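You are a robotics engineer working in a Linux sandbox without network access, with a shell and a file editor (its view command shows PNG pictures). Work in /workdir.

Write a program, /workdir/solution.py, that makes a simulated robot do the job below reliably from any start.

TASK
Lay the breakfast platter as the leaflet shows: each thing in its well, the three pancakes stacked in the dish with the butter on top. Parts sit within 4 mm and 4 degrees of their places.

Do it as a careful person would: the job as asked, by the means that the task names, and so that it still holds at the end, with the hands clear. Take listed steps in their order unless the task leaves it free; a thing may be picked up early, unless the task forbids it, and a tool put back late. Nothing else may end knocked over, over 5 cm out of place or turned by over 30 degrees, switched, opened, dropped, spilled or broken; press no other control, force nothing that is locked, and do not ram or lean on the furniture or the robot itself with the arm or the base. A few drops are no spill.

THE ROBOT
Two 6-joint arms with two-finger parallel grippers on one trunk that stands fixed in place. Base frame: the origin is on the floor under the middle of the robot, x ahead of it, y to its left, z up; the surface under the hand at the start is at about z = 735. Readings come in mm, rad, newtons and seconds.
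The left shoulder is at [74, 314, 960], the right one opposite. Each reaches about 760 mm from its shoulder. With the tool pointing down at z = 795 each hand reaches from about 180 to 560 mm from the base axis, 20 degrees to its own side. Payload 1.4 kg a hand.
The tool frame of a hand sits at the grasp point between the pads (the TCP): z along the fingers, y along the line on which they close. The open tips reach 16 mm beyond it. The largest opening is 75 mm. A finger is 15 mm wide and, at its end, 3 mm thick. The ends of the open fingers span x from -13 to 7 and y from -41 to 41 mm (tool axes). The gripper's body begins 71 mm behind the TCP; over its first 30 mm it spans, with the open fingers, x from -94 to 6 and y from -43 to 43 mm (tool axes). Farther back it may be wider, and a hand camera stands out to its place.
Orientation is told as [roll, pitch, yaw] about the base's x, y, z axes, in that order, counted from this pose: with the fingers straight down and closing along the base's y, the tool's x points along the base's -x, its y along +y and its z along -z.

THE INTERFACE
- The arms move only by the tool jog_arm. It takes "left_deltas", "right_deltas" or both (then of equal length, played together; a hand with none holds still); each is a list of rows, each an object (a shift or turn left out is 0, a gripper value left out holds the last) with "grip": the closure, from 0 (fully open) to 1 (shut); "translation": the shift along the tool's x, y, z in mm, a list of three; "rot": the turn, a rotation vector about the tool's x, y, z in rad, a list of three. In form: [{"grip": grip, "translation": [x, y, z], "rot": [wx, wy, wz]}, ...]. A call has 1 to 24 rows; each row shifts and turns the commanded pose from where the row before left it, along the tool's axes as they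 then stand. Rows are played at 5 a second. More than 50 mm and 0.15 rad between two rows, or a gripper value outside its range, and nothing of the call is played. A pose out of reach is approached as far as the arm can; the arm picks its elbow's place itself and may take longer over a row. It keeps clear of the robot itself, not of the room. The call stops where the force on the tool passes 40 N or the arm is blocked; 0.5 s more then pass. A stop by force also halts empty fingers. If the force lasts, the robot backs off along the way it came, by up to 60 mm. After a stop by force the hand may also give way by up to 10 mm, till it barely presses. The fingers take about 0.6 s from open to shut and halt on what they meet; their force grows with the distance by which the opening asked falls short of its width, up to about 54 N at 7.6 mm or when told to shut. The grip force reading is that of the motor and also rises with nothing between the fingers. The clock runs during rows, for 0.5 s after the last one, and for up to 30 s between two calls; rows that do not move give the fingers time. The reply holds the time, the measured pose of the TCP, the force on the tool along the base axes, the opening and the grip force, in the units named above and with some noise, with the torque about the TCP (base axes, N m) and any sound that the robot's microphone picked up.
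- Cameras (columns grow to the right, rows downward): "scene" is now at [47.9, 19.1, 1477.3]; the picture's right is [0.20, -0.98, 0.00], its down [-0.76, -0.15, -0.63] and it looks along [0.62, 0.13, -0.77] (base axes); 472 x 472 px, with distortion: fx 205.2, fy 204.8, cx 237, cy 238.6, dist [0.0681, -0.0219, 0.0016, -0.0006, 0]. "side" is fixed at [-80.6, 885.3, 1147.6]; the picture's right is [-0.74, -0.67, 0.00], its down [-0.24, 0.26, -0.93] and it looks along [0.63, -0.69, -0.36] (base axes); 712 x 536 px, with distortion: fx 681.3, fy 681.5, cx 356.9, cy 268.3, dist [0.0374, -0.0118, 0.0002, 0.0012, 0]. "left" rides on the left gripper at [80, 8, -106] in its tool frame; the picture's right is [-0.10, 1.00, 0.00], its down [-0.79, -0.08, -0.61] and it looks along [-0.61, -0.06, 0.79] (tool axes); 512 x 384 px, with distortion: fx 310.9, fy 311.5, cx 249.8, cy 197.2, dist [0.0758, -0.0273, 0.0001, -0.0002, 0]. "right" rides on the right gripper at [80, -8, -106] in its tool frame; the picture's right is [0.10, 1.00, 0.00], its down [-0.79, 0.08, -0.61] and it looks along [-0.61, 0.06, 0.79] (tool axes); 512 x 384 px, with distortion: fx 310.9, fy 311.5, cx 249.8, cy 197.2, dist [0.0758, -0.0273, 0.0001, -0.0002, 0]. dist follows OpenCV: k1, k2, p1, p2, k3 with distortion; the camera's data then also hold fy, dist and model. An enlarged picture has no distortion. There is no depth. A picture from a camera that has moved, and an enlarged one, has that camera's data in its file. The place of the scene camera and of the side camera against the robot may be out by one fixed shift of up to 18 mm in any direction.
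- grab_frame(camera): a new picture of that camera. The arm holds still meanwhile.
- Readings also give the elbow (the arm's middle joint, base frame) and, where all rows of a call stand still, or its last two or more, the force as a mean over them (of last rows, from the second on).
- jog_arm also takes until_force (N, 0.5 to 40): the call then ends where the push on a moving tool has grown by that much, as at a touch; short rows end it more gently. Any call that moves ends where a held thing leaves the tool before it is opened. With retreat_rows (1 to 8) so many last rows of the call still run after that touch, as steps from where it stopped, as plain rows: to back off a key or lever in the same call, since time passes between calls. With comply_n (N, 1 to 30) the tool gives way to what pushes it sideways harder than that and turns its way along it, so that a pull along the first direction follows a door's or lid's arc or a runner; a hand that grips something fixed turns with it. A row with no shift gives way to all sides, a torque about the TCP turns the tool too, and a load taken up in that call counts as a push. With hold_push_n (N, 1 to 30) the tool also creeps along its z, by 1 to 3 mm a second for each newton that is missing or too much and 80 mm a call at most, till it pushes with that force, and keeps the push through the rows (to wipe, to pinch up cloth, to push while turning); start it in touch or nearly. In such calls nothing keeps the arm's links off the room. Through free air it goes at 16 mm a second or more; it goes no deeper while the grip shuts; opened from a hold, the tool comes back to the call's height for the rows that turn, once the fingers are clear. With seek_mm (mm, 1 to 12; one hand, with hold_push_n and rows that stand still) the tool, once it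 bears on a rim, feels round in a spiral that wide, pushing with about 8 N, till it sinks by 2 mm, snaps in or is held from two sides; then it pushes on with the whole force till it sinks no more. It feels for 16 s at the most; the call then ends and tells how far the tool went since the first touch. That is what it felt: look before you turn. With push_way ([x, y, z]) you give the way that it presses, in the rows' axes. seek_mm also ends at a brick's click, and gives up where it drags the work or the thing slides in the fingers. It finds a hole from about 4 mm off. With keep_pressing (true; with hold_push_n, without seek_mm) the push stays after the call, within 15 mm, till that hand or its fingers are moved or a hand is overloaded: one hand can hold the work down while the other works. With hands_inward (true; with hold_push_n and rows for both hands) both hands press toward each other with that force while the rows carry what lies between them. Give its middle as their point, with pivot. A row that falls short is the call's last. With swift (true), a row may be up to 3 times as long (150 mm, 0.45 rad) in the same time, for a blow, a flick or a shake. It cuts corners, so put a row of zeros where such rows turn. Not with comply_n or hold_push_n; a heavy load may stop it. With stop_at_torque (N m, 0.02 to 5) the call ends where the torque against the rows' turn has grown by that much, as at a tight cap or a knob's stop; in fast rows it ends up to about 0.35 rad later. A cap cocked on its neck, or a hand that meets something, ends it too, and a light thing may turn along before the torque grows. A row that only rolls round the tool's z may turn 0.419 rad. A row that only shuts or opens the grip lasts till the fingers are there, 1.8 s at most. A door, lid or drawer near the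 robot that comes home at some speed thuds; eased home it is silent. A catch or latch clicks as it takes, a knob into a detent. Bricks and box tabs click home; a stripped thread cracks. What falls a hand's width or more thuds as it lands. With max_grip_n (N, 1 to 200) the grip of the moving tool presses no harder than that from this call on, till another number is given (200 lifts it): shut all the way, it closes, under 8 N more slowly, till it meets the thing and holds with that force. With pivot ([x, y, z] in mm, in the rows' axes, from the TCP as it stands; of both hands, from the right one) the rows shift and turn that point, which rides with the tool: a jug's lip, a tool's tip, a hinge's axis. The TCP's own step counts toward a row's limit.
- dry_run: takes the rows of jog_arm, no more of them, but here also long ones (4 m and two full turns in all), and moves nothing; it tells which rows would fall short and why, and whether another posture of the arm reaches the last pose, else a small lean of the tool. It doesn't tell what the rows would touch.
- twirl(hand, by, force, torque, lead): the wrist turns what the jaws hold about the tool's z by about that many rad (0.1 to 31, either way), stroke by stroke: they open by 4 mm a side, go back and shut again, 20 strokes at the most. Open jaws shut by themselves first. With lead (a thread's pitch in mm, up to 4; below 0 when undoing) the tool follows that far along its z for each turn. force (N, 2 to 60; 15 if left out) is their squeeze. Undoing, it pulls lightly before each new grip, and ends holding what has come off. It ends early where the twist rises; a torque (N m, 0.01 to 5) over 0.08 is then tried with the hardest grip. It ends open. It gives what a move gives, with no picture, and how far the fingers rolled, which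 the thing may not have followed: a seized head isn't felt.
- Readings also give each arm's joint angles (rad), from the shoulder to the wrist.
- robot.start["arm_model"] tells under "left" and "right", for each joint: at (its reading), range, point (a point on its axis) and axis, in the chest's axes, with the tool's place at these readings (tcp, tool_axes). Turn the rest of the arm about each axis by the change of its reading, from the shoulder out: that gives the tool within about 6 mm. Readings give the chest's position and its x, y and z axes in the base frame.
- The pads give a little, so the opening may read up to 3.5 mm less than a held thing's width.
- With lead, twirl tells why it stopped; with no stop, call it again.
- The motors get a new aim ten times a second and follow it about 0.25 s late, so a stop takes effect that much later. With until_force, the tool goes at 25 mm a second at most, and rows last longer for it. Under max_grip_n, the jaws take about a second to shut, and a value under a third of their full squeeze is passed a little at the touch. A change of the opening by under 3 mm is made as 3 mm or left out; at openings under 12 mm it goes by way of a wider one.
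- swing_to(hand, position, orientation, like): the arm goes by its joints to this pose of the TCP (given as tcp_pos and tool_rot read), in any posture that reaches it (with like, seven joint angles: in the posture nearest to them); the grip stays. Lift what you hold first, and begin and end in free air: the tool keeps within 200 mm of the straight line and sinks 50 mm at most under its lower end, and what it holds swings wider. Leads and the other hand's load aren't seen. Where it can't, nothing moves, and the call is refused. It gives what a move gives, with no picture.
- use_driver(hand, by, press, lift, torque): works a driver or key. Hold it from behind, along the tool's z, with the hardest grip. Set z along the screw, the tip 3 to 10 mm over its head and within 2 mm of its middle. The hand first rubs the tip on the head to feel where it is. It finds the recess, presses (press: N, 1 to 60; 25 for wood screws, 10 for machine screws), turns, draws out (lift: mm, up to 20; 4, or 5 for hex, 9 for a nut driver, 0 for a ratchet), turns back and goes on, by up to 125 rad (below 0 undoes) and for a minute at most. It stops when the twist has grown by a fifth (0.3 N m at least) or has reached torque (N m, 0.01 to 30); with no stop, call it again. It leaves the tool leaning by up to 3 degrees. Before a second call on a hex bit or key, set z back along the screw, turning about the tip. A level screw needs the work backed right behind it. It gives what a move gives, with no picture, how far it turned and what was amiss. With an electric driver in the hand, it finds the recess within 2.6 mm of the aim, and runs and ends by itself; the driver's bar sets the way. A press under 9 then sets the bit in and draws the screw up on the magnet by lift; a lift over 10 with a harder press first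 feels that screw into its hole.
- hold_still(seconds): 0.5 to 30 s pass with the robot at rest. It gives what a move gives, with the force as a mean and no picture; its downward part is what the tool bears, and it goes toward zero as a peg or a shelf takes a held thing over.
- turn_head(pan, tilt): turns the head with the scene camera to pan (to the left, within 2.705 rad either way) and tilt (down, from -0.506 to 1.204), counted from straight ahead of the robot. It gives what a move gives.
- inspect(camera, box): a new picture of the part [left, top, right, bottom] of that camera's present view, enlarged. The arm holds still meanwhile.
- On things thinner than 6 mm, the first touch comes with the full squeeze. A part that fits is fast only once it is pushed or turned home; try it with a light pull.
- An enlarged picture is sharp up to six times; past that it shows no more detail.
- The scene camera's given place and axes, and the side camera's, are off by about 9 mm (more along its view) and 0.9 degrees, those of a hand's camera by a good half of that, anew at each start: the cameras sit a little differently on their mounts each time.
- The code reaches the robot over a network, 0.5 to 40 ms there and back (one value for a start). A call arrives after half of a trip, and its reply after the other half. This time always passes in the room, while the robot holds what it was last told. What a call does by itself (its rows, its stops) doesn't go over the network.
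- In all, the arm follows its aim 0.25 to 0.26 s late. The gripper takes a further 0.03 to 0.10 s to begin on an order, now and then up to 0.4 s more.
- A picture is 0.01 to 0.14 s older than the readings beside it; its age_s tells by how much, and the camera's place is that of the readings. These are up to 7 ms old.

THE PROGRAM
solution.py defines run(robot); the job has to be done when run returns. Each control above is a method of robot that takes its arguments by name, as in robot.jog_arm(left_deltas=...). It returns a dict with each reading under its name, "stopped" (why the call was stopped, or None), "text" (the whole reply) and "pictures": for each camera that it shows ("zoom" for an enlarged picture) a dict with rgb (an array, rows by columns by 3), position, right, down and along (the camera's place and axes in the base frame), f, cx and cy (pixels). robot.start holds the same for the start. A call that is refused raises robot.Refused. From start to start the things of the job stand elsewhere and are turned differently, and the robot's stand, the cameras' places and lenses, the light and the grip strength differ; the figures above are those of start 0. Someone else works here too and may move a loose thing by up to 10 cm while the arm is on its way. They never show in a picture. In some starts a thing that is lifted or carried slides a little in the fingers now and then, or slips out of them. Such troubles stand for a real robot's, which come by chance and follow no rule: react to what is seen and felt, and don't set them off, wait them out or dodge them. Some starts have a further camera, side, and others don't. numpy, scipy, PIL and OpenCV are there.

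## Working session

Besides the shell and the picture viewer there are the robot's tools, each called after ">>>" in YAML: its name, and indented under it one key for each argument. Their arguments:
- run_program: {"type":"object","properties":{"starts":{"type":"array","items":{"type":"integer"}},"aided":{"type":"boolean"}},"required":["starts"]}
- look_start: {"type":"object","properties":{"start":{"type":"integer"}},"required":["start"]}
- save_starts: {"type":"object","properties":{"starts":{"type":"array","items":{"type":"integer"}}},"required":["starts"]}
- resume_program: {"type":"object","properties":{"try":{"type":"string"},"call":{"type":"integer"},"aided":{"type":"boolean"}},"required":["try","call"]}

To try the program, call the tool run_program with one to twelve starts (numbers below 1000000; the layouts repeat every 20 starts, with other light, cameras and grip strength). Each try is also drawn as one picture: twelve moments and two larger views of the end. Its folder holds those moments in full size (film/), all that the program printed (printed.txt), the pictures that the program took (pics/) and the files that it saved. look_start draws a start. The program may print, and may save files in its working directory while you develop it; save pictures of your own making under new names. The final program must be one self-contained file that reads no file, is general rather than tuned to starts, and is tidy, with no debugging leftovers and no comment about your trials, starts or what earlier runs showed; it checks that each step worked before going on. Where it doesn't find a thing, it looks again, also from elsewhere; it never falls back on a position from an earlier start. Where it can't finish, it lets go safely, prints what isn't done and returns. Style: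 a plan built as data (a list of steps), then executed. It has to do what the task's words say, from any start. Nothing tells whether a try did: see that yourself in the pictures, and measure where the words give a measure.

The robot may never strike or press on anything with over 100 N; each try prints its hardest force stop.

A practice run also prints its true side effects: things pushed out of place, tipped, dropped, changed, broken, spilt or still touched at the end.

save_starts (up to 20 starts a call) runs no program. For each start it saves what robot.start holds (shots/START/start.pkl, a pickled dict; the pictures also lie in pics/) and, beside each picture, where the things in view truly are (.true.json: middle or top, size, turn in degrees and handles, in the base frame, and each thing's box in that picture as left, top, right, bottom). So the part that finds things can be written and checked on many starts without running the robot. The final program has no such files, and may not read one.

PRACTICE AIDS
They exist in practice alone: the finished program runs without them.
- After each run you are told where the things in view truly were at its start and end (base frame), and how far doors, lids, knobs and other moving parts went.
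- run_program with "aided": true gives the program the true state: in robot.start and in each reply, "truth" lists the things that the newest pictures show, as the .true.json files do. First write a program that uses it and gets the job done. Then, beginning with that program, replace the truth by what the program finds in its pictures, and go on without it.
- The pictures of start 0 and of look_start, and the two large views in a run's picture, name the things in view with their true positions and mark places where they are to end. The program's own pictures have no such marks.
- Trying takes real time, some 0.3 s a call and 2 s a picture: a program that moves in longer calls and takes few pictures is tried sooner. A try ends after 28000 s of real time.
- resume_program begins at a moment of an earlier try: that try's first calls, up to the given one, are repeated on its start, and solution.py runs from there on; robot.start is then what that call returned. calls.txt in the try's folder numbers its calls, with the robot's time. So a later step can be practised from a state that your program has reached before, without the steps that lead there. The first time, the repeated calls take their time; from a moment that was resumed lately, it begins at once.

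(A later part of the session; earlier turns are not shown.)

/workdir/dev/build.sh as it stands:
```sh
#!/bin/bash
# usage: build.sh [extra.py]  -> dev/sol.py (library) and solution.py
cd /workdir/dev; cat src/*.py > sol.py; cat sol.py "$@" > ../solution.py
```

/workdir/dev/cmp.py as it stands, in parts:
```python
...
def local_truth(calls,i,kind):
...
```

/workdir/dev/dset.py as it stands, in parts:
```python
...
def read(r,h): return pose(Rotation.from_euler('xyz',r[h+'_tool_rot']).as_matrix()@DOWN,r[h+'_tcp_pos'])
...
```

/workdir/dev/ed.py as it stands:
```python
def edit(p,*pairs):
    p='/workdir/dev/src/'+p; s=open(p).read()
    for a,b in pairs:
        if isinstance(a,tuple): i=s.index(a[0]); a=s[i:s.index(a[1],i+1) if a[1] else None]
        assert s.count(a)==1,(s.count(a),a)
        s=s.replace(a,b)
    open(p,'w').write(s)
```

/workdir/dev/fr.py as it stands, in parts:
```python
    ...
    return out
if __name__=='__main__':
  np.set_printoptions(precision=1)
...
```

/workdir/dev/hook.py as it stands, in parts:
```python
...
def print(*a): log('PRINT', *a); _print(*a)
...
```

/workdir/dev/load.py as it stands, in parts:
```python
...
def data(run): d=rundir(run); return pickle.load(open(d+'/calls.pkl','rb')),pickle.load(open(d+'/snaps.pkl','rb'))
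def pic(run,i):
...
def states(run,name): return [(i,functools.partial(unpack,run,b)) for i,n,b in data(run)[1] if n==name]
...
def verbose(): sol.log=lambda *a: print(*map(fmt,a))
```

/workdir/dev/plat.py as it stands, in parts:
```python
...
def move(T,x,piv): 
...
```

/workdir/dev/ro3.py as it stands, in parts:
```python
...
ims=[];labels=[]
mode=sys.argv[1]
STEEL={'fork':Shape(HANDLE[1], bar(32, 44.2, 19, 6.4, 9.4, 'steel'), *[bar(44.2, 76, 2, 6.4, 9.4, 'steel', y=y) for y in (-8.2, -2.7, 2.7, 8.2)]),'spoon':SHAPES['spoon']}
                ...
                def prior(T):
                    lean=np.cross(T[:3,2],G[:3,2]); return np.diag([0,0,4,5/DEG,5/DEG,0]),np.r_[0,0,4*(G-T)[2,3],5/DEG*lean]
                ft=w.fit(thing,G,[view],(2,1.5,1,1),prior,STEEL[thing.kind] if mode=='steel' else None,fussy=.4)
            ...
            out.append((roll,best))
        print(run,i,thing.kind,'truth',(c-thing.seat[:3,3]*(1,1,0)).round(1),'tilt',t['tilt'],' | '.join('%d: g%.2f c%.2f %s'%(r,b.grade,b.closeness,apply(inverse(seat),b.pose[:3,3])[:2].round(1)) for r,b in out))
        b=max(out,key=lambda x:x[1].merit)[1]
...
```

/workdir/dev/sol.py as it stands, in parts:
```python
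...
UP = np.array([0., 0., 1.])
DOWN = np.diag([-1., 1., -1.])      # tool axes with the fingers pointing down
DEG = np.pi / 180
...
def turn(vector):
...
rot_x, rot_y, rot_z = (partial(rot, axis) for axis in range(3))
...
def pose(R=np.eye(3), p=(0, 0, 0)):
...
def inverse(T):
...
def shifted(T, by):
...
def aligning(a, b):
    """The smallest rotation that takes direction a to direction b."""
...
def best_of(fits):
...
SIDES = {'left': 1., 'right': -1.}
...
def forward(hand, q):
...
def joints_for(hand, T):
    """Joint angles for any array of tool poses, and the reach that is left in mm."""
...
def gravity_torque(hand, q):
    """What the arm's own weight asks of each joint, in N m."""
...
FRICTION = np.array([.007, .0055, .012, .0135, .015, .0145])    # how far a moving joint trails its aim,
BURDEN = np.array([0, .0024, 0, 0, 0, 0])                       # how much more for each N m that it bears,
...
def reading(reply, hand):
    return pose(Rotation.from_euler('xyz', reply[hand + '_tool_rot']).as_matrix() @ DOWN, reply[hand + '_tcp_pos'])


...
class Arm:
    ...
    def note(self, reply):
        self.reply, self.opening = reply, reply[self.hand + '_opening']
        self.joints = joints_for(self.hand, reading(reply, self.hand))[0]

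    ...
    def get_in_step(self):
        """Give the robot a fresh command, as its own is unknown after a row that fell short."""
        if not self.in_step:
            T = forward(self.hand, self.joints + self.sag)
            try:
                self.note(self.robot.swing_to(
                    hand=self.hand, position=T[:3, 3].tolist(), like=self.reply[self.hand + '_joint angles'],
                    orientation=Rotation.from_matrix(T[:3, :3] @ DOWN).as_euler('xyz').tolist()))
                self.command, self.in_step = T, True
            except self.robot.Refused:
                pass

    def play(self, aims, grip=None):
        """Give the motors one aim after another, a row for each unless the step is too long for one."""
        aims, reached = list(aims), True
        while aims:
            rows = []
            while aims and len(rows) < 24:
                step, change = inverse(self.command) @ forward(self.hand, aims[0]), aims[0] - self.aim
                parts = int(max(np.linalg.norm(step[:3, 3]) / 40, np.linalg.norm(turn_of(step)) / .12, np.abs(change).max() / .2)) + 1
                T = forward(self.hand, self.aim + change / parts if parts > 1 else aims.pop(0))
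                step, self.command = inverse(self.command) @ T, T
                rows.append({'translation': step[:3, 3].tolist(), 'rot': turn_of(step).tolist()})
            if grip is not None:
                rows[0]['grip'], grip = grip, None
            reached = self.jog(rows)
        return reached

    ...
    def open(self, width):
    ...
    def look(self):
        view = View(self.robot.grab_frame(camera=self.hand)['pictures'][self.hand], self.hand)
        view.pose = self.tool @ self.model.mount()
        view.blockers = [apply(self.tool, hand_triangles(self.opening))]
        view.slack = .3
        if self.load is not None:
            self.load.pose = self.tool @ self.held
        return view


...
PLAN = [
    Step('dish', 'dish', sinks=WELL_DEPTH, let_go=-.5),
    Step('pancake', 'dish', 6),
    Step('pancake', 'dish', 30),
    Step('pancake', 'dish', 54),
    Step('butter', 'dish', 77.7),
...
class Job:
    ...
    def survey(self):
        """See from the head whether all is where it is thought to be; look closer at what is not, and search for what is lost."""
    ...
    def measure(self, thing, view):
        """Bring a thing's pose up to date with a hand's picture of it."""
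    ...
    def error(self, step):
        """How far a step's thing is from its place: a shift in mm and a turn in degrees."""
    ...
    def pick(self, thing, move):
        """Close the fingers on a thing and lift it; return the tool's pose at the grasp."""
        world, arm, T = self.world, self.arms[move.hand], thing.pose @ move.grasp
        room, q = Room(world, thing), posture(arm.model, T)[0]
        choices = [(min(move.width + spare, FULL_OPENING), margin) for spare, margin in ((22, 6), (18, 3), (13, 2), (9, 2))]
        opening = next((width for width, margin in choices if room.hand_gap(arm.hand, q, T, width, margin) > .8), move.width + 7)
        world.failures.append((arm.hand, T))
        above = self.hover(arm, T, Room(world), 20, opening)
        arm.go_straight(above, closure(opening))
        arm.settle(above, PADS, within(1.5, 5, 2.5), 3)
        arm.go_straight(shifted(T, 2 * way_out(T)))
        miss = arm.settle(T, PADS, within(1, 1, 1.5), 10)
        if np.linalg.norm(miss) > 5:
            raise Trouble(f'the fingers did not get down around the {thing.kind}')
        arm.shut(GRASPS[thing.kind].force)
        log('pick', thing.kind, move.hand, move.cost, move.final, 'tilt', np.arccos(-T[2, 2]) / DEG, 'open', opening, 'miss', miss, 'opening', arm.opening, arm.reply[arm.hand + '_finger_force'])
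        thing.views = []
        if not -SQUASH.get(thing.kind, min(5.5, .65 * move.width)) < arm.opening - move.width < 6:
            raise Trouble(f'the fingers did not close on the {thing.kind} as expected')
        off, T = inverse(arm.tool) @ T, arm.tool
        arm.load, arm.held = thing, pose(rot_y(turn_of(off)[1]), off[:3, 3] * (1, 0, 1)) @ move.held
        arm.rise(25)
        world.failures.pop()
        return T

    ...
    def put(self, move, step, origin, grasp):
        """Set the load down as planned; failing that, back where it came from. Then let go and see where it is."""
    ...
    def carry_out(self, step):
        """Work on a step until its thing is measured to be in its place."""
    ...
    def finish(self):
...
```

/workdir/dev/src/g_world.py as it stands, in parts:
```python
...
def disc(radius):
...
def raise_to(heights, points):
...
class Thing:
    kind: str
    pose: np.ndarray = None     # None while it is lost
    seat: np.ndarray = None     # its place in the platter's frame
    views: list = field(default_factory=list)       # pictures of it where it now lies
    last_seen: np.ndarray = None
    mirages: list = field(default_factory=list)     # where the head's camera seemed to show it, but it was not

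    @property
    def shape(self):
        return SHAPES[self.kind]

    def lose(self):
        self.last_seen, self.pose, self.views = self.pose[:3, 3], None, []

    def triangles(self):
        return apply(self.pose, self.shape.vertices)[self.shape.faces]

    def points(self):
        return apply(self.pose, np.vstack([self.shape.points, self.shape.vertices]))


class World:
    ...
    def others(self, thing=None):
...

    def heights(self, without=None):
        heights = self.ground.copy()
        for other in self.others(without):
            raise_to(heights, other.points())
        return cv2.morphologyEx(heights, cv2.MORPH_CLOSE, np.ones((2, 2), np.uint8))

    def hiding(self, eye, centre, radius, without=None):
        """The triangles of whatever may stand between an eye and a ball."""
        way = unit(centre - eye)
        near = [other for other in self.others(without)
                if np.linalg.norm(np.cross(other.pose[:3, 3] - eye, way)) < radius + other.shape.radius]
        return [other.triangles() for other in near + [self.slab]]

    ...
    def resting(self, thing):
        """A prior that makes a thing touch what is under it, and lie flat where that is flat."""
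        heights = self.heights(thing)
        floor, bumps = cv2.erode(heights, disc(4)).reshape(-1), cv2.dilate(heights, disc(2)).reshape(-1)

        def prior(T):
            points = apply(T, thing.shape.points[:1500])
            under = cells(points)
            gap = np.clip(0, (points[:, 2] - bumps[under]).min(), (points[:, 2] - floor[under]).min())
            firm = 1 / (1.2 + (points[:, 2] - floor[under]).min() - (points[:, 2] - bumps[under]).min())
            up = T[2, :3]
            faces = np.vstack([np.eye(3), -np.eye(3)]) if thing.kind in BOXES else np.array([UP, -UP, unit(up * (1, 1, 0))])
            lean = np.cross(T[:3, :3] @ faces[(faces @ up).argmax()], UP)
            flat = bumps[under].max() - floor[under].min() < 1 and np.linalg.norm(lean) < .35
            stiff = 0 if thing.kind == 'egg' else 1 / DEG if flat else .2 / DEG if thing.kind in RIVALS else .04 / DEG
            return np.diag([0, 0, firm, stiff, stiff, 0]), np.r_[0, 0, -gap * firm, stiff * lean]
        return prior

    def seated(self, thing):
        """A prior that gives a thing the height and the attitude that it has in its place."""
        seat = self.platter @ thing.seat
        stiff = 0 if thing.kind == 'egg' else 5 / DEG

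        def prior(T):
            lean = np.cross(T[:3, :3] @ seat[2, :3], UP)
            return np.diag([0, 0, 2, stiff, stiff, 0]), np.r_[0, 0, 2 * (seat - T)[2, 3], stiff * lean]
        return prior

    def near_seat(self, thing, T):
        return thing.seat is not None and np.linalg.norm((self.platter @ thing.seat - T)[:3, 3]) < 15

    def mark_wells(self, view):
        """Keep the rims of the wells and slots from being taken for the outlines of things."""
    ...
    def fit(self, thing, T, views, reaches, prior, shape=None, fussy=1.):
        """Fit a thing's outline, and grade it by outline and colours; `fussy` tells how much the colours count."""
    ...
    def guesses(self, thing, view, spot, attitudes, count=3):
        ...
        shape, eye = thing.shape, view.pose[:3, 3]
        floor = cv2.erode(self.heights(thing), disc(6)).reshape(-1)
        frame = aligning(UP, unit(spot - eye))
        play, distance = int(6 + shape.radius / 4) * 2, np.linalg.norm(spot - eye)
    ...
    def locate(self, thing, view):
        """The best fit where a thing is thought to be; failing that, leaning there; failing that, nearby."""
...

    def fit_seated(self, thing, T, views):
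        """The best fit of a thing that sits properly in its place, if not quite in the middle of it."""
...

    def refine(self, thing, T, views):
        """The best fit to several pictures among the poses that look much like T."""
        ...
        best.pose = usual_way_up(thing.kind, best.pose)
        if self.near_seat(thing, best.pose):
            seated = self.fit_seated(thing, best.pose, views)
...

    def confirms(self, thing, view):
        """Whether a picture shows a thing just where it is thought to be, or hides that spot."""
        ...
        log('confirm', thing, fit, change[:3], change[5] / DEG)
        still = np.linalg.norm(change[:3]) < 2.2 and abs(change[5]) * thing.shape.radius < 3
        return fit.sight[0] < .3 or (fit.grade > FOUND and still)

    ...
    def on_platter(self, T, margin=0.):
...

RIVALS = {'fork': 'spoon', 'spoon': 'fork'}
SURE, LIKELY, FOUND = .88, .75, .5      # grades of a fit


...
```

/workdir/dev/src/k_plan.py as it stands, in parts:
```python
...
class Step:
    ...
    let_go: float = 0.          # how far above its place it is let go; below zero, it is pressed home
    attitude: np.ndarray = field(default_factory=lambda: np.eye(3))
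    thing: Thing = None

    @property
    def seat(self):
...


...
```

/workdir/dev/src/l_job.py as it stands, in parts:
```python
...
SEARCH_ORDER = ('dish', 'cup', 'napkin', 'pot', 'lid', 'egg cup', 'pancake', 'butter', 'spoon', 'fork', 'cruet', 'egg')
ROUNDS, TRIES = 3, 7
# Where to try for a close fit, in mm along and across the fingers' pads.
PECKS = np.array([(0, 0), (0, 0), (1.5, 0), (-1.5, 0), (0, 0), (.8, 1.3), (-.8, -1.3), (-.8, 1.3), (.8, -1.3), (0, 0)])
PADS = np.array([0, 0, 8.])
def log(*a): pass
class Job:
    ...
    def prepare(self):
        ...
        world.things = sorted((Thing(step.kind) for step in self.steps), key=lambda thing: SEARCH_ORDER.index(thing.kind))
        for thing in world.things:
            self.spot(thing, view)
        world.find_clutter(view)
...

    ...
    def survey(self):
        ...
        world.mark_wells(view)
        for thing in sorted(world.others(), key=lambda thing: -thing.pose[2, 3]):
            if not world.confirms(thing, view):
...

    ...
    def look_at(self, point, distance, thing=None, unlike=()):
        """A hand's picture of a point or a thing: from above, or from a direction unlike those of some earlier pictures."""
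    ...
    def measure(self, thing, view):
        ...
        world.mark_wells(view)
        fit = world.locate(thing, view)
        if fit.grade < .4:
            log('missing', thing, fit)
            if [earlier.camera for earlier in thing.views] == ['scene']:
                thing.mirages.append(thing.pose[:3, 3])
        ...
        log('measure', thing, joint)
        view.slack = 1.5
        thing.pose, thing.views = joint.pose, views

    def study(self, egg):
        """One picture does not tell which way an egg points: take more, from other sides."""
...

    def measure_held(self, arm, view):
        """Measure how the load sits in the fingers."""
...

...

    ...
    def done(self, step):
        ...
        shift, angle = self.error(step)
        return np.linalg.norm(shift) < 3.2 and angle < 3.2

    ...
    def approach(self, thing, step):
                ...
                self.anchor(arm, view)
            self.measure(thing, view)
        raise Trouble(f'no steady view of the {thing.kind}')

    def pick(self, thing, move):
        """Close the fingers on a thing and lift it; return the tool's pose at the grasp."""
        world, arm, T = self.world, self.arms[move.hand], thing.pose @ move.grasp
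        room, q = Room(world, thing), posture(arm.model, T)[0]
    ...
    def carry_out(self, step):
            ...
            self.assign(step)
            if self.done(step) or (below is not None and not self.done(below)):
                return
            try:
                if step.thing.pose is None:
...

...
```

View /workdir/pics/ro1.png

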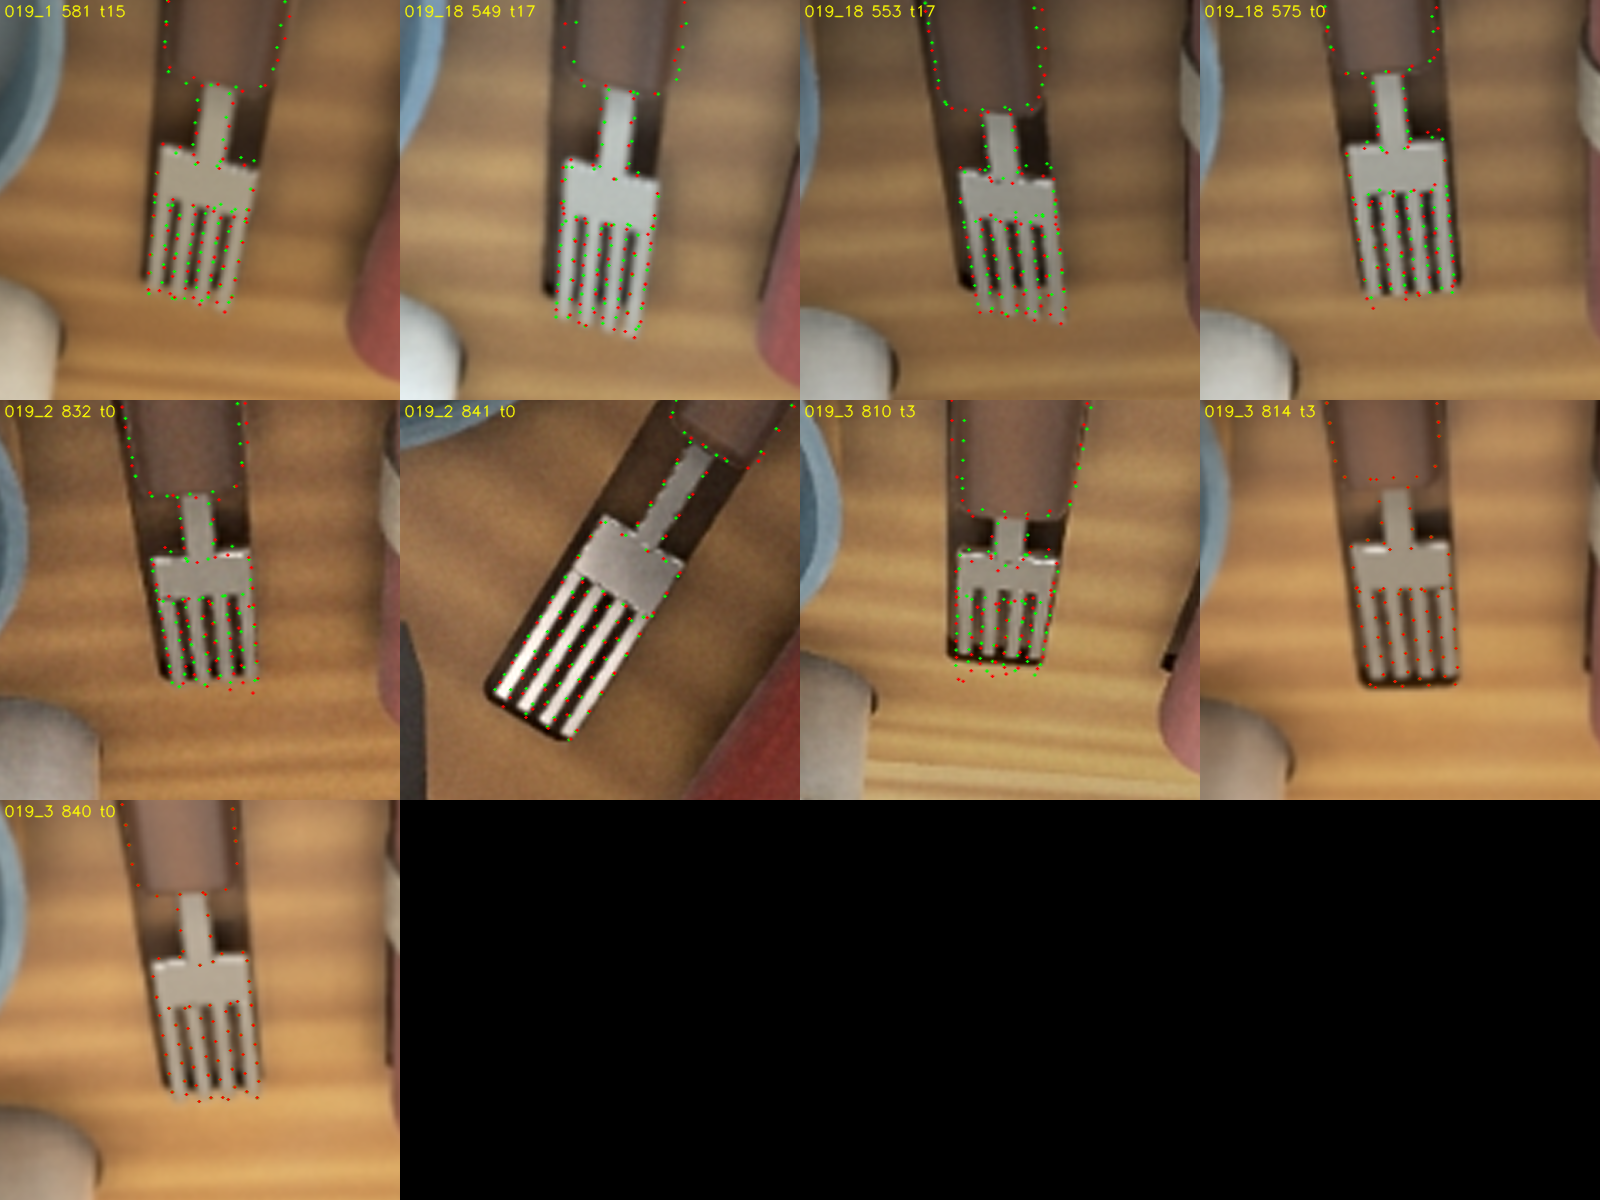

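```bash
cd /workdir/dev; sed -i 's/np.diag(\[0,0,4,5\/DEG,5\/DEG,0\]),np.r_\[0,0,4\*/np.diag([0,0,ZW,5\/DEG,5\/DEG,0]),np.r_[0,0,ZW*/; s/^mode=sys.argv\[1\]/mode=sys.argv[1]; ZW=float(sys.argv[2])/; s/g%.2f c%.2f %s/m%.2f g%.2f %s/; s/(r,b.grade,b.closeness,apply(inverse(seat),b.pose\[:3,3\])\[:2\]/(r,b.merit,b.grade,apply(inverse(seat),b.pose[:3,3])/' ro3.py; python ro3.py all .7
```

```text
019_1 551 spoon truth [  0.   1. 753.] tilt 0 -15: m1.02 g0.78 [-0.5  0.5  2.3] | 0: m0.99 g0.80 [0.4 0.6 0.5] | 15: m0.95 g0.74 [-0.7  0.4  2.3]
019_1 581 fork truth [ -1.   1. 755.] tilt 15 -15: m1.04 g0.83 [2.3 0.3 2.5] | 0: m0.90 g0.72 [1.  1.7 0.2] | 15: m1.23 g0.94 [-1.3  0.3  2.5]
019_18 521 spoon truth [  0.4  -1.5 753. ] tilt 0 -15: m0.91 g0.68 [-0.7 -1.6  2.3] | 0: m1.03 g0.83 [ 0.3 -0.9  0.5] | 15: m0.80 g0.65 [-0.8 -1.3  2.2]
019_18 549 fork truth [  3.7   2.4 756. ] tilt 17 -15: m1.04 g0.80 [0.5 1.2 2.5] | 0: m1.01 g0.81 [5.7 2.4 0.1] | 15: m1.22 g0.92 [3.6 1.2 2.4]
019_18 553 fork truth [  3.7   2.4 756. ] tilt 17 -15: m0.99 g0.74 [1.4 1.2 2.1] | 0: m0.96 g0.76 [4.8 0.9 0. ] | 15: m1.27 g0.93 [3.5 1.4 2.3]
019_18 575 fork truth [ -2.4  -0.5 753. ] tilt 0 -15: m1.21 g0.89 [-4.6  0.1  2.3] | 0: m1.23 g0.96 [-3.2  0.2  0.2] | 15: m1.16 g0.88 [-5.5  0.3  2.6]
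019_2 832 fork truth [ -2.   1. 753.] tilt 0 -15: m1.01 g0.80 [-2.1 -0.3  2.2] | 0: m1.16 g0.91 [-2.   0.8  0.1] | 15: m1.16 g0.88 [-3.5  1.3  2.3]
019_2 841 fork truth [ -2.   1. 753.] tilt 0 -15: m1.27 g0.94 [-1.7  1.1  2.2] | 0: m1.19 g0.95 [-1.5  1.2  0.3] | 15: m1.26 g0.93 [-1.6  1.1  1.9]
019_2 913 spoon truth [  1.   0. 753.] tilt 0 -15: m1.30 g1.00 [0.3 0.1 2.1] | 0: m1.00 g0.79 [ 0.7 -0.5 -0. ] | 15: m1.21 g0.92 [0.3 0.3 2.1]
019_3 742 spoon truth [  3.  -1. 753.] tilt 0 -15: m0.88 g0.68 [ 2.1 -1.6  2.4] | 0: m1.17 g0.92 [ 5.4 -0.6 -0. ] | 15: m0.85 g0.69 [2.8 0.6 2.4]
019_3 746 spoon truth [  3.  -1. 753.] tilt 0 -15: m0.87 g0.67 [ 5.5 -2.3  1.3] | 0: m1.31 g0.98 [ 6.3 -1.6 -0.4] | 15: m0.83 g0.68 [ 6.2 -1.3  1. ]
019_3 777 spoon truth [ -2.   0. 753.] tilt 0 -15: m0.78 g0.60 [-2.4 -0.2  2.2] | 0: m1.18 g0.90 [-0.6 -0.3  0. ] | 15: m0.78 g0.64 [-2.4  1.1  2.3]
019_3 810 fork truth [ -2.   0. 753.] tilt 3 -15: m1.00 g0.77 [-4.3  0.1  2.1] | 0: m0.95 g0.76 [-0.6 -1.  -0.3] | 15: m0.89 g0.69 [-4.1 -0.   2.2]
019_3 814 fork truth [ -2.   0. 753.] tilt 3 -15: m1.08 g0.81 [-4.   0.5  2. ] | 0: m1.11 g0.85 [-4.   0.2 -0.1] | 15: m0.97 g0.80 [-3.7  1.6  2.1]
019_3 840 fork truth [  1.   1. 753.] tilt 0 -15: m1.12 g0.84 [-1.   0.7  1.9] | 0: m1.28 g0.97 [ 0.9  0.5 -0. ] | 15: m1.09 g0.86 [-3.4  0.6  2.3]
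```

```bash
cd /workdir/dev; python - <<'EOF'
from ed import edit
edit('g_world.py',
(("    def heights(self","    def hiding("),
'''    def upon(self, thing):
        """The things that lie on a thing."""
        if thing.pose is None:
            return []
        bottom = thing.points()[:, 2].min()
        return [other for other in self.others(thing) if other.points()[:, 2].min() > bottom + 3
                and np.linalg.norm((other.pose - thing.pose)[:2, 3]) < min(.7 * thing.shape.radius, 30)]

    def heights(self, *without):
        heights = self.ground.copy()
        for other in self.others():
            if other not in without:
                raise_to(heights, other.points())
        return cv2.morphologyEx(heights, cv2.MORPH_CLOSE, np.ones((2, 2), np.uint8))

'''),
("        heights = self.heights(thing)\n        floor, bumps","        heights = self.heights(thing, *self.upon(thing))\n        floor, bumps"),
("floor = cv2.erode(self.heights(thing), disc(6))","floor = cv2.erode(self.heights(thing, *self.upon(thing)), disc(6))"))
EOF
bash build.sh; cat > se1.py <<'EOF'
from load import *
from cmp import local_truth
import re
for run in sys.argv[1:]:
    calls=data(run)[0][1]
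    for i,f in states(run,'measure'):
        job,a=f(); thing,view=a; w=job.world
        if not w.near_seat(thing,thing.pose): continue
        for v in thing.views: w.mark_wells(v)
        L=[]; sol.log=lambda *a: L.append(a)
        try: job.measure(thing,view)
        except Trouble as e: print(run,i,thing.kind,e); continue
        fr=[a[1] for a in L if a[0]=='  free']; se=[a[1] for a in L if a[0]=='  seat']
        if not fr: continue
        seat=w.platter@thing.seat
        c,t=min(local_truth(calls,i,thing.kind),key=lambda x:abs(x[0][2]-thing.pose[2,3])); c=c-np.r_[thing.seat[:2,3],seat[2,3]]
        def d(F): return '%.2f %s t%.1f'%(F.merit,(w.platter[:3,:3].T@(F.pose-seat)[:3,3]).round(1),np.arccos(np.clip(F.pose[2,:3]@seat[2,:3],-1,1))/DEG)
        if fr[-1].merit>se[-1].merit+.06 or t['tilt']>2 and thing.kind!='napkin': print(run,i,thing.kind,'n%d'%len(thing.views),'truth',c.round(1),t['tilt'],'| free',d(fr[-1]),'| seat',d(se[-1]))
EOF
(python se1.py 019_1 019_2 > /tmp/a.txt & python se1.py 019_18 019_3 > /tmp/b.txt; wait); cat /tmp/a.txt /tmp/b.txt
```

```text
019_1 167 pancake n1 truth [-2.  3.  0.] 0 | free 1.17 [-1.1  4.1  2.2] t3.7 | seat 1.10 [-2.2  2.6  0.1] t0.0
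019_1 191 pancake n1 truth [1. 1. 0.] 0 | free 1.18 [0.9 0.7 1.9] t3.6 | seat 1.04 [0.4 0.9 0.1] t0.0
019_1 222 pancake n1 truth [-4. -1.  0.] 0 | free 1.11 [-2.5 -0.2  1.4] t2.2 | seat 1.01 [-3.5 -1.3 -0. ] t0.0
019_1 224 pancake n2 truth [-4. -1.  0.] 0 | free 1.08 [-3.1 -0.3  2.3] t3.3 | seat 1.02 [-3.7 -1.4  0. ] t0.0
019_1 271 butter n1 truth [-2.   1.  -0.3] 0 | free 1.07 [-1.   1.   0.8] t0.2 | seat 1.01 [-1.   0.7  0.1] t0.0
019_1 439 lid n1 truth [-1.   0.  -0.3] 0 | free 1.19 [0.  0.7 0.9] t3.2 | seat 0.99 [-0.   0.8 -0.1] t0.0
019_1 493 napkin n1 truth [ 0.  -2.  -0.3] 0 | free 1.13 [-3.9 -2.4  3.7] t1.4 | seat 0.96 [ 0.3 -1.4  0.1] t0.0
019_1 551 spoon n1 truth [0.  1.  0.1] 0 | free 1.19 [-4.4 -0.3  7.4] t1.5 | seat 0.95 [0.8 0.6 0.1] t0.0
019_1 581 fork n1 truth [-1.   1.   2.1] 15 | free 1.15 [-3.8 -0.3  5.8] t2.2 | seat 0.90 [1.  1.7 0. ] t0.0
019_2 166 pancake n1 truth [1. 0. 0.] 0 | free 1.13 [-1.   0.9  1.9] t4.7 | seat 0.96 [ 0.1  0.1 -0.2] t0.0
019_2 168 pancake n2 truth [1. 0. 0.] 0 | free 1.12 [-1.2  0.1  1.9] t4.1 | seat 0.99 [ 0.1 -0.1 -0.1] t0.1
019_2 194 pancake n1 truth [1. 0. 0.] 0 | free 1.20 [-1.  -0.4  1.9] t4.0 | seat 1.04 [ 0.6 -0.4 -0. ] t0.0
019_2 196 pancake n1 truth [1. 0. 0.] 0 | free 1.11 [ 0.  -1.1  1.5] t4.2 | seat 0.96 [ 0.9 -1.5  0.1] t0.0
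019_2 225 pancake n1 truth [0. 1. 0.] 0 | free 1.00 [-1.   1.2  2.2] t3.2 | seat 0.93 [-0.2 -0.2 -0. ] t0.0
019_2 445 egg n1 truth [ 0.  -3.  -2.3] 72 | free 1.34 [-1.  -4.  -2.8] t71.0 | seat 1.05 [-1.2 -2.2 -1.2] t76.5
019_2 448 egg n2 truth [ 0.  -3.  -2.3] 72 | free 1.30 [-1.  -3.9 -1.6] t71.5 | seat 1.29 [-1.7 -4.4 -0.6] t70.5
019_2 452 egg n3 truth [ 0.  -3.  -2.3] 72 | free 1.29 [-0.8 -4.  -1.8] t71.1 | seat 1.29 [-0.8 -3.8 -0.6] t70.9
019_2 457 egg n3 truth [ 0.  -3.  -2.3] 72 | free 1.31 [-0.6 -4.  -1.6] t71.3 | seat 1.29 [-0.6 -4.6 -0.9] t69.9
019_2 483 egg n1 truth [ 0.   1.  -0.3] 1 | free 1.25 [  0.4  -1.5 -10.2] t155.0 | seat 0.70 [ 0.2  3.6 -0. ] t165.1
019_2 540 cup n1 truth [ 0.   1.  -0.4] 0 | free 1.32 [-0.4  1.1  0.8] t0.2 | seat 1.25 [-0.5  1.4  0.2] t0.0
019_2 576 napkin n1 truth [-2.  -1.  -0.3] 0 | free 1.28 [-3.6 -0.7  3. ] t1.3 | seat 1.14 [-1.3 -0.7  0. ] t0.0
019_18 351 egg n1 truth [1.7 0.9 0.7] 2 | free 1.32 [1.1 0.1 1.4] t5.2 | seat 1.25 [1.3 1.5 0.2] t11.9
019_18 386 lid n1 truth [-0.3 -0.3 -0.3] 0 | free 1.09 [ 0.2 -0.8  1.7] t3.3 | seat 0.89 [ 0.6 -0.7  0. ] t0.0
019_18 494 napkin n1 truth [ 0.6  0.4 -0.3] 0 | free 1.20 [-3.  -0.1  3.4] t1.2 | seat 1.06 [3.8 1.  0. ] t0.0
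019_18 521 spoon n1 truth [ 0.4 -1.5  0.1] 0 | free 1.11 [-4.2 -2.   7.3] t1.7 | seat 0.96 [ 0.6 -0.8  0.1] t0.0
019_18 549 fork n1 truth [3.7 2.4 3.1] 17 | free 1.10 [1.5 0.8 5.9] t3.9 | seat 0.99 [5.8 0.7 0. ] t0.0
019_18 553 fork n2 truth [3.7 2.4 3.1] 17 | free 1.21 [2.6 1.2 3.8] t9.4 | seat 0.98 [5.8 0.7 0. ] t0.0
019_3 146 pancake n1 truth [-2. -1.  0.] 0 | free 1.18 [-1.5  0.   1.2] t0.9 | seat 1.09 [-1.6 -0.1  0.2] t0.0
019_3 473 egg n1 truth [ 0.  -4.  -1.3] 49 | free 1.34 [-0.4 -3.7  0.8] t49.7 | seat 1.34 [-0.4 -4.2  0.3] t47.4
019_3 476 egg n2 truth [ 0.  -4.  -1.3] 49 | free 1.32 [ 0.2 -3.7 -0.8] t47.2 | seat 1.30 [-0.2 -3.7 -0.3] t46.9
019_3 481 egg n3 truth [ 0.  -4.  -1.3] 49 | free 1.28 [ 0.2 -3.5 -0.7] t47.8 | seat 1.29 [ 0.2 -4.  -0.3] t47.6
019_3 483 egg n3 truth [ 0.  -4.  -1.3] 49 | free 1.29 [ 0.1 -3.1 -1. ] t47.2 | seat 1.28 [ 0.1 -3.5 -0.4] t47.1
019_3 510 egg n1 truth [-1.   0.  -0.3] 2 | free 1.25 [ -3.4  -0.5 -12.3] t158.1 | seat 0.63 [-0.9 -0.6 -0. ] t136.5
019_3 810 fork n1 truth [-2.   0.   0.1] 3 | free 0.89 [ 1.4  1.2 -0.8] t4.1 | seat 0.94 [-2.2  1.3 -0. ] t0.0
019_3 814 fork n2 truth [-2.   0.   0.1] 3 | free 1.15 [-3.8  0.7  2.7] t4.1 | seat 1.00 [-4.2  1.2 -0. ] t0.0
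```

```bash
cd /workdir/dev; python - <<'EOF'
from ed import edit
edit('g_world.py',
(("    def seated(self","    def near_seat("),""),
(("    def fit_seated(","    def refine("),
'''    def fit_seated(self, thing, T, views, off=np.eye(4)):
        """The best fit of a thing that has the height and the lean of its place, or of a pose that is off by so much."""
        seat, stiff = self.platter @ thing.seat @ off, 0 if thing.kind == 'egg' else 5 / DEG

        def prior(T):
            lean = np.cross(T[:3, :3] @ seat[2, :3], UP)
            return np.diag([0, 0, 2, stiff, stiff, 0]), np.r_[0, 0, 2 * (seat - T)[2, 3], stiff * lean]
        upright = pose(aligning(T[:3, :3] @ seat[2, :3], UP) @ T[:3, :3] if stiff else T[:3, :3])
        starts = (shifted(upright, seat[:3, 3]), shifted(upright, np.r_[T[:2, 3], seat[2, 3]]))
        return best_of(self.fit(thing, start, views, (3, 2, 1.5, 1, 1), prior, fussy=.4) for start in starts)

'''),
(("        if self.near_seat(thing, best.pose):","    def confirms("),
'''        if not self.near_seat(thing, best.pose):
            return best
        leans = best.pose[2, :3] @ thing.seat[2, :3] < np.cos(6 * DEG)
        options = [(best, .14 if leans else .35), (self.fit_seated(thing, best.pose, views), 0)]
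        options += [(self.fit_seated(thing, best.pose, views, off), .15) for off in ON_SLOT_RIM if thing.kind in RIVALS]
        for o in options: log('  option', *o)
        return max(options, key=lambda option: option[0].merit - option[1])[0]

'''),
("np.linalg.norm(change[:3]) < 2.2 and","np.linalg.norm(change[:3]) < 2.5 and"),
("RIVALS = {'fork': 'spoon', 'spoon': 'fork'}\n","RIVALS = {'fork': 'spoon', 'spoon': 'fork'}\nON_SLOT_RIM = [pose(rot_x(side * 15 * DEG), (0, side * 1.3, 2.2)) for side in (-1, 1)]     # a handle with one edge on the rim\n"))
edit('k_plan.py',
("    attitude: np.ndarray = field(default_factory=lambda: np.eye(3))\n    thing: Thing = None\n",
 "    attitude: np.ndarray = field(default_factory=lambda: np.eye(3))\n    thing: Thing = None\n    leeway: float = 2.6         # mm and degrees; it grows with each try\n"))
edit('l_job.py',
("ROUNDS, TRIES = 3, 7\n","ROUNDS, TRIES = 3, 7\nMOST_LEEWAY = 3.7       # mm and degrees\n"),
(("        for thing in sorted(world.others(), key=lambda thing: -thing.pose[2, 3]):","        for thing in world.things:\n            if thing.pose is None:"),
'''        steady = []
        for thing in sorted(world.others(), key=lambda thing: -thing.pose[2, 3]):
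            before = thing.pose
            if not any(other in steady for other in world.upon(thing)) and not world.confirms(thing, view):
                with suppress(Trouble):
                    thing.views = []
                    self.study(thing)
            if thing.pose is not None and np.linalg.norm((thing.pose - before)[:3, 3]) < 3:
                steady.append(thing)
'''),
("        fit = world.locate(thing, view)\n        if fit.grade < .4:","        fit = world.locate(thing, view)\n        if fit.sight[0] < .2:\n            return\n        if fit.grade < .4:"),
("        view.slack = 1.5\n        thing.pose, thing.views = joint.pose, views","        view.slack = .5 if world.on_platter(joint.pose) else 1.5\n        thing.pose, thing.views = joint.pose, views"),
(("    def study(","    def measure_held("),
'''    def study(self, thing):
        """Measure a thing from two sides; it takes three to tell which way an egg points."""
        for _ in range(3):
            if sum(view.camera != 'scene' for view in thing.views) < (3 if thing.kind == 'egg' else 2):
                self.measure(thing, self.look_at(thing.pose[:3, 3], 140 + 2 * max(thing.shape.radius / 1.5, 25), thing, thing.views))

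'''),
("return np.linalg.norm(shift) < 3.2 and angle < 3.2","return max(np.linalg.norm(shift), angle) < step.leeway"),
("        self.measure(thing, view)\n        if thing.kind == 'egg':\n            self.study(thing)\n\n    def let_go",
 "        self.measure(thing, view)\n        if move.final:\n            step.leeway = min(step.leeway + .3, MOST_LEEWAY)\n            self.study(thing)\n\n    def let_go"),
("            if self.done(step) or (below is not None and not self.done(below)):\n                return\n",
 "            if self.done(step):\n                step.leeway = MOST_LEEWAY\n                return\n            if below is not None and not self.done(below):\n                return\n"))
edit('k_plan.py',("leeway: float = 2.6 ","leeway: float = 2.4 "))
EOF
bash build.sh; cat > se1.py <<'EOF'
from load import *
from cmp import local_truth
import re
for run in sys.argv[1:]:
    calls=data(run)[0][1]
    for i,f in states(run,'measure'):
        job,a=f(); thing,view=a; w=job.world
        if not w.near_seat(thing,thing.pose): continue
        for v in thing.views: w.mark_wells(v)
        try: job.measure(thing,view)
        except Trouble as e: print(run,i,thing.kind,e); continue
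        seat=w.platter@thing.seat
        c,t=min(local_truth(calls,i,thing.kind),key=lambda x:abs(x[0][2]-thing.pose[2,3])); c=c-np.r_[thing.seat[:2,3],seat[2,3]]
        e=(w.platter[:3,:3].T@(thing.pose-seat)[:3,3]); tilt=np.arccos(np.clip(thing.pose[2,:3]@seat[2,:3],-1,1))/DEG
        if np.linalg.norm(e-c)>1.6 or thing.kind!='napkin' and abs(tilt-t['tilt'])>2: print(run,i,thing.kind,'n%d'%len(thing.views),'truth',c.round(1),t['tilt'],'|',e.round(1),tilt.round(1))
EOF
(python se1.py 019_1 019_2 > /tmp/a.txt & python se1.py 019_18 019_3 > /tmp/b.txt; wait); cat /tmp/a.txt /tmp/b.txt
```

```text
019_1 402 egg n1 truth [-1.   0.   0.7] 1 | [ 2.1 -1.3 -0. ] 57.5
019_2 448 egg n2 truth [ 0.  -3.  -2.3] 72 | [-1.7 -4.4 -0.6] 70.5
019_2 452 egg n3 truth [ 0.  -3.  -2.3] 72 | [-0.8 -3.8 -0.6] 70.9
019_2 457 egg n3 truth [ 0.  -3.  -2.3] 72 | [-0.6 -4.6 -0.9] 69.9
019_2 483 egg n1 truth [ 0.   1.  -0.3] 1 | [  0.4  -1.5 -10.2] 155.0
019_2 486 egg n2 truth [ 0.   1.  -0.3] 1 | [-0.4  1.2  0.3] 6.7
019_2 913 spoon n1 truth [1.  0.  0.1] 0 | [-1.3 -0.6 -0. ] 0.0
019_18 351 egg n1 truth [1.7 0.9 0.7] 2 | [1.3 1.5 0.2] 11.9
019_18 494 napkin n1 truth [ 0.6  0.4 -0.3] 0 | [3.8 1.  0. ] 0.0
019_3 473 egg n1 truth [ 0.  -4.  -1.3] 49 | [-0.4 -4.2  0.3] 47.4
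019_3 476 egg n2 truth [ 0.  -4.  -1.3] 49 | [-0.2 -3.7 -0.3] 46.9
019_3 510 egg n1 truth [-1.   0.  -0.3] 2 | [ -3.4  -0.5 -12.3] 158.1
019_3 575 lid n1 truth [-2.  -1.  -0.3] 0 | [-0.9  0.3 -0.1] 0.0
019_3 645 napkin n1 truth [1.  1.  0.7] 7 | [2.6 0.7 0.1] 0.0
019_3 716 egg cup n1 truth [-1.  0.  0.] 0 | [ 2. -5. -0.] 0.0
019_3 742 spoon n1 truth [ 3.  -1.   0.1] 0 | [ 5.3 -0.6 -0. ] 0.0
019_3 746 spoon n2 truth [ 3.  -1.   0.1] 0 | [ 5.1 -1.7  0. ] 0.0
019_3 810 fork n1 truth [-2.   0.   0.1] 3 | [-2.2  1.3 -0. ] 0.0
019_3 814 fork n2 truth [-2.   0.   0.1] 3 | [-4.2  1.2 -0. ] 0.0
019_3 866 egg n1 truth [-1.   0.  -0.3] 1 | [ -1.6   5.3 -14.4] 133.0
```

```bash
cd /workdir/dev; python - <<'EOF'
from ed import edit
edit('g_world.py',
("""        upright = pose(aligning(T[:3, :3] @ seat[2, :3], UP) @ T[:3, :3] if stiff else T[:3, :3])
        starts = (shifted(upright, seat[:3, 3]), shifted(upright, np.r_[T[:2, 3], seat[2, 3]]))
""","""        upright = aligning(T[:3, :3] @ seat[2, :3], UP) @ T[:3, :3]
        starts = (pose(upright, seat[:3, 3]), pose(upright if stiff else T[:3, :3], np.r_[T[:2, 3], seat[2, 3]]))
"""))
EOF
bash build.sh; cat > smoke.py <<'EOF'
from load import *
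import time,traceback
verbose()
class Fake:
    class Refused(Exception): pass
    def __init__(s,job,run): s.job=job; s.run=run; s.start=data(run)[0][0]; s.n=0; s.op={h:75. for h in SIDES}; s.pics=[]
    def reply(s):
        r={'stopped':None,'text':'','time':0}
        for h,a in s.job.arms.items():
            band=FRICTION+BURDEN*np.abs(gravity_torque(h,a.joints))
            q=a.joints
            for aim in s.aims.get(h,[]): q=np.clip(q,aim-band,aim+band)
            T=forward(h,q)
            r.update({h+'_tcp_pos':T[:3,3],h+'_tool_rot':Rotation.from_matrix(T[:3,:3]@DOWN).as_euler('xyz'),h+'_opening':s.op[h],h+'_finger_force':0,h+'_joint angles':[0]*7})
        return r
    def jog_arm(s,**k):
        s.n+=1; s.aims={}
        for h in SIDES:
            T=s.job.arms[h].command; aims=[]
            for row in k.get(h+'_deltas',[])[::-1]:
                aims.insert(0,joints_for(h,T)[0]); T=T@inverse(pose(turn(row.get('rot',(0,0,0))),row.get('translation',(0,0,0))))
            s.aims[h]=aims
            for row in k.get(h+'_deltas',[]):
                if 'grip' in row: s.op[h]=s.width if row['grip']==1 else 75*(1-row['grip'])
        return s.reply()
    def grab_frame(s,camera): return {'pictures':{camera:pic(s.run,s.pics.pop(0) if len(s.pics)>1 else s.pics[0])}}
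    def inspect(s,**k):
        s.k=getattr(s,'k',-1)+1; i=[j+1 for j,c in enumerate(data(s.run)[0][1]) if c[0]=='inspect'][s.k%6]; return {'pictures':{'zoom':pic(s.run,i)}}
def patch(job,run):
    job.robot=Fake(job,run); job.world.failures=[]
    for a in job.arms.values():
        a.robot=job.robot; a.sag=np.zeros(6)
    for t in job.world.things:
        for v in t.views: job.world.mark_wells(v)
    for s,p in zip(job.steps,PLAN):
        s.height,s.sinks,s.let_go=p.height,p.sinks,p.let_go
        if s.thing: s.thing.seat=s.seat
if __name__=='__main__':
    run=sys.argv[1] if len(sys.argv)>1 else '019_18'; calls=data(run)[0][1]
    i,f=states(run,'pick')[0]; job,_=f(); patch(job,run)
    t=time.time(); job.robot.pics=[j+1 for j,c in enumerate(calls) if c[0]=='grab_frame' and j>=i]; job.robot.pics=[job.robot.pics[k] for k in (0,1,2,2)]
    job.robot.width=3; sol.TRIES=1
    job.carry_out(job.steps[0]); print(time.time()-t,job.robot.n)
    job,_=f(); patch(job,run); job.robot.pics=[j+1 for j,c in enumerate(calls) if c[0]=='grab_frame' and j>=i][:1]; t=time.time(); job.survey(); print(time.time()-t); job.finish()
EOF
python smoke.py 2>&1 | cut -c1-170 | tail -50
```

```text
missing dish p[532.  368.  765.8] z[-0.1   0.13  0.99] g0.01 m[0.21] s[0.75] c0.11
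dish: the dish is not where it was
1.1114025115966797 3
anchor [0. 0. 0.] [-0.  0.  0.]
confirm cruet p[ 517.9 -359.   787.9] z[-0.01 -0.    1.  ] g0.78 m[0.78] s[1.] c0.44 [-0.12  0.11 -0.02] 0.04
confirm egg p[404.  140.2 774.4] z[0.05 0.12 0.99] g0.99 m[0.99] s[1.] c0.90 [0.01 0.01 0.  ] 0.14
confirm cup p[ 536.  -273.5  772.5] z[ 0. -0.  1.] g0.81 m[0.81] s[1.] c0.55 [ 0.04 -0.04  0.01] -0.05
confirm egg cup p[399.1 215.  761.9] z[-0.01  0.    1.  ] g0.88 m[0.88] s[1.] c0.51 [-0.14 -0.08 -0.03] 0.08
confirm pot p[ 493.7 -468.1  761.8] z[ 0.03 -0.33  0.94] g0.87 m[0.87] s[1.] c0.57 [ 0.1  -0.14  0.03] 0.02
confirm napkin p[ 330.2 -256.5  759. ] z[ 1.    0.03 -0.01] g0.68 m[0.68] s[1.] c0.48 [-0.09  0.07 -0.03] -0.04
confirm dish p[534.9 369.4 756.8] z[-0. -0.  1.] g0.95 m[0.95] s[1.] c0.69 [-0.56  0.06  0.01] 0.11
confirm lid p[ 358.  -437.5  756.6] z[0.01 0.   1.  ] g1.00 m[1.] s[1.] c0.70 [-0.02  0.03 -0.01] -0.01
confirm pancake p[305.2 285.3 755.2] z[ 0.   -0.01  1.  ] g0.94 m[0.94] s[1.] c0.49 [0.03 0.02 0.  ] -0.06
confirm pancake p[399.4 396.2 755. ] z[0.   0.01 1.  ] g0.94 m[0.94] s[1.] c0.61 [-0.13 -0.14 -0.04] -0.13
confirm pancake p[292.3 451.5 753.6] z[-0.02  0.29  0.96] g0.91 m[0.91] s[1.] c0.48 [ 0.08  0.01 -0.01] 0.02
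confirm spoon p[ 333.6 -373.4  750.8] z[0. 0. 1.] g0.98 m[0.98] s[1.] c0.68 [-0.12  0.04 -0.02] 0.00
confirm butter p[249.6 215.4 750.8] z[0.01 0.02 1.  ] g0.99 m[0.99] s[1.] c0.77 [0.   0.01 0.  ] 0.01
confirm fork p[ 331.5 -317.4  750.8] z[0. 0. 1.] g0.97 m[0.97] s[1.] c0.53 [-0.13  0.05 -0.02] 0.01
1.3953962326049805
Not in its place: dish, pancake, pancake, pancake, butter, egg cup, cruet, pot, egg, lid, cup, napkin, spoon, fork
```

```bash
cd /workdir/dev; python - <<'EOF'
s=open('smoke.py').read()
s=s[:s.index("if __name__")]+'''if __name__=='__main__':
    run=sys.argv[1] if len(sys.argv)>1 else '019_18'; calls=data(run)[0][1]
    i,f=states(run,'pick')[0]; job,(thing,move)=f(); patch(job,run)
    t=time.time(); job.robot.pics=[j+1 for j,c in enumerate(calls) if c[0]=='grab_frame' and j>=i][:3]
    job.robot.width=3
    job.put(move,job.steps[0],thing.pose,job.pick(thing,move)); print(time.time()-t,job.robot.n,job.error(job.steps[0]))
    job.finish()
'''
open('smoke.py','w').write(s)
EOF
python smoke.py 2>&1 | cut -c1-170 | tail -50
```

```text
settle 0 False 0.17
settle 1 False -0.06
pick dish left 0.29 True tilt 6.12 open 25.60 miss [ 0.05 -0.12 -0.06] opening 3 0
platter? [np.float32(0.29144615)] [np.float32(0.73892903)] [-6.75  1.9  -5.51]
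anchor [-6.72  1.86 -5.57] [-0.86 -0.26 -0.36]
held dish p[386.2  -3.8 790.9] z[ 0.04 -0.01  1.  ] g0.98 m[0.98] s[0.57] c0.75 [-4.38  0.58  1.27] [-0.52  1.83  0.06]
anchor [-0.11 -3.63  3.03] [-0.08 -0.11 -0.13]
held dish p[377.6  -1.4 769.3] z[-0.  0.  1.] g1.00 m[1.] s[0.57] c0.77 [-0.03  0.13  0.02] [0.05 0.05 0.04]
settle 1 True -8.38
above [-0.15 -0.07  0.  ]
down [ 1.96 -2.02  0.63] 5.50
opened 16 [0. 0. 0.]
platter? [np.float32(0.20864055)] [np.float32(0.34316602)] [-17.32   1.73   2.28]
measure dish p[360.6   1.2 770.9] z[-0.14  0.06  0.99] g0.44 m[0.44] s[0.9] c0.24
platter? [np.float32(0.05467325)] [np.float32(0.15595038)] [-18.48   5.58   0.5 ]
missing dish p[359.9   5.  775.3] z[-0.04  0.22  0.98] g0.29 m[0.29] s[1.] c0.12
Traceback (most recent call last):
  File "/workdir/dev/smoke.py", line 43, in <module>
    job.put(move,job.steps[0],thing.pose,job.pick(thing,move)); print(time.time()-t,job.robot.n,job.error(job.steps[0]))
    ~~~~~~~^^^^^^^^^^^^^^^^^^^^^^^^^^^^^^^^^^^^^^^^^^^^^^^^^^^
  File "/workdir/dev/sol.py", line 2154, in put
    self.study(thing)
    ~~~~~~~~~~^^^^^^^
  File "/workdir/dev/sol.py", line 1966, in study
    self.measure(thing, self.look_at(thing.pose[:3, 3], 140 + 2 * max(thing.shape.radius / 1.5, 25), thing, thing.views))
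    ~~~~~~~~~~~~^^^^^^^^^^^^^^^^^^^^^^^^^^^^^^^^^^^^^^^^^^^^^^^^^^^^^^^^^^^^^^^^^^^^^^^^^^^^^^^^^^^^^^^^^^^^^^^^^^^^^^^^^
  File "/workdir/dev/sol.py", line 1952, in measure
    raise Trouble(f'the {thing.kind} is not where it was')
sol.Trouble: the dish is not where it was
```

```bash
cd /workdir/dev; bash build.sh hook.py snap.py; rm -rf /tmp/src024; cp -r src /tmp/src024
```

```text
(no output)
```

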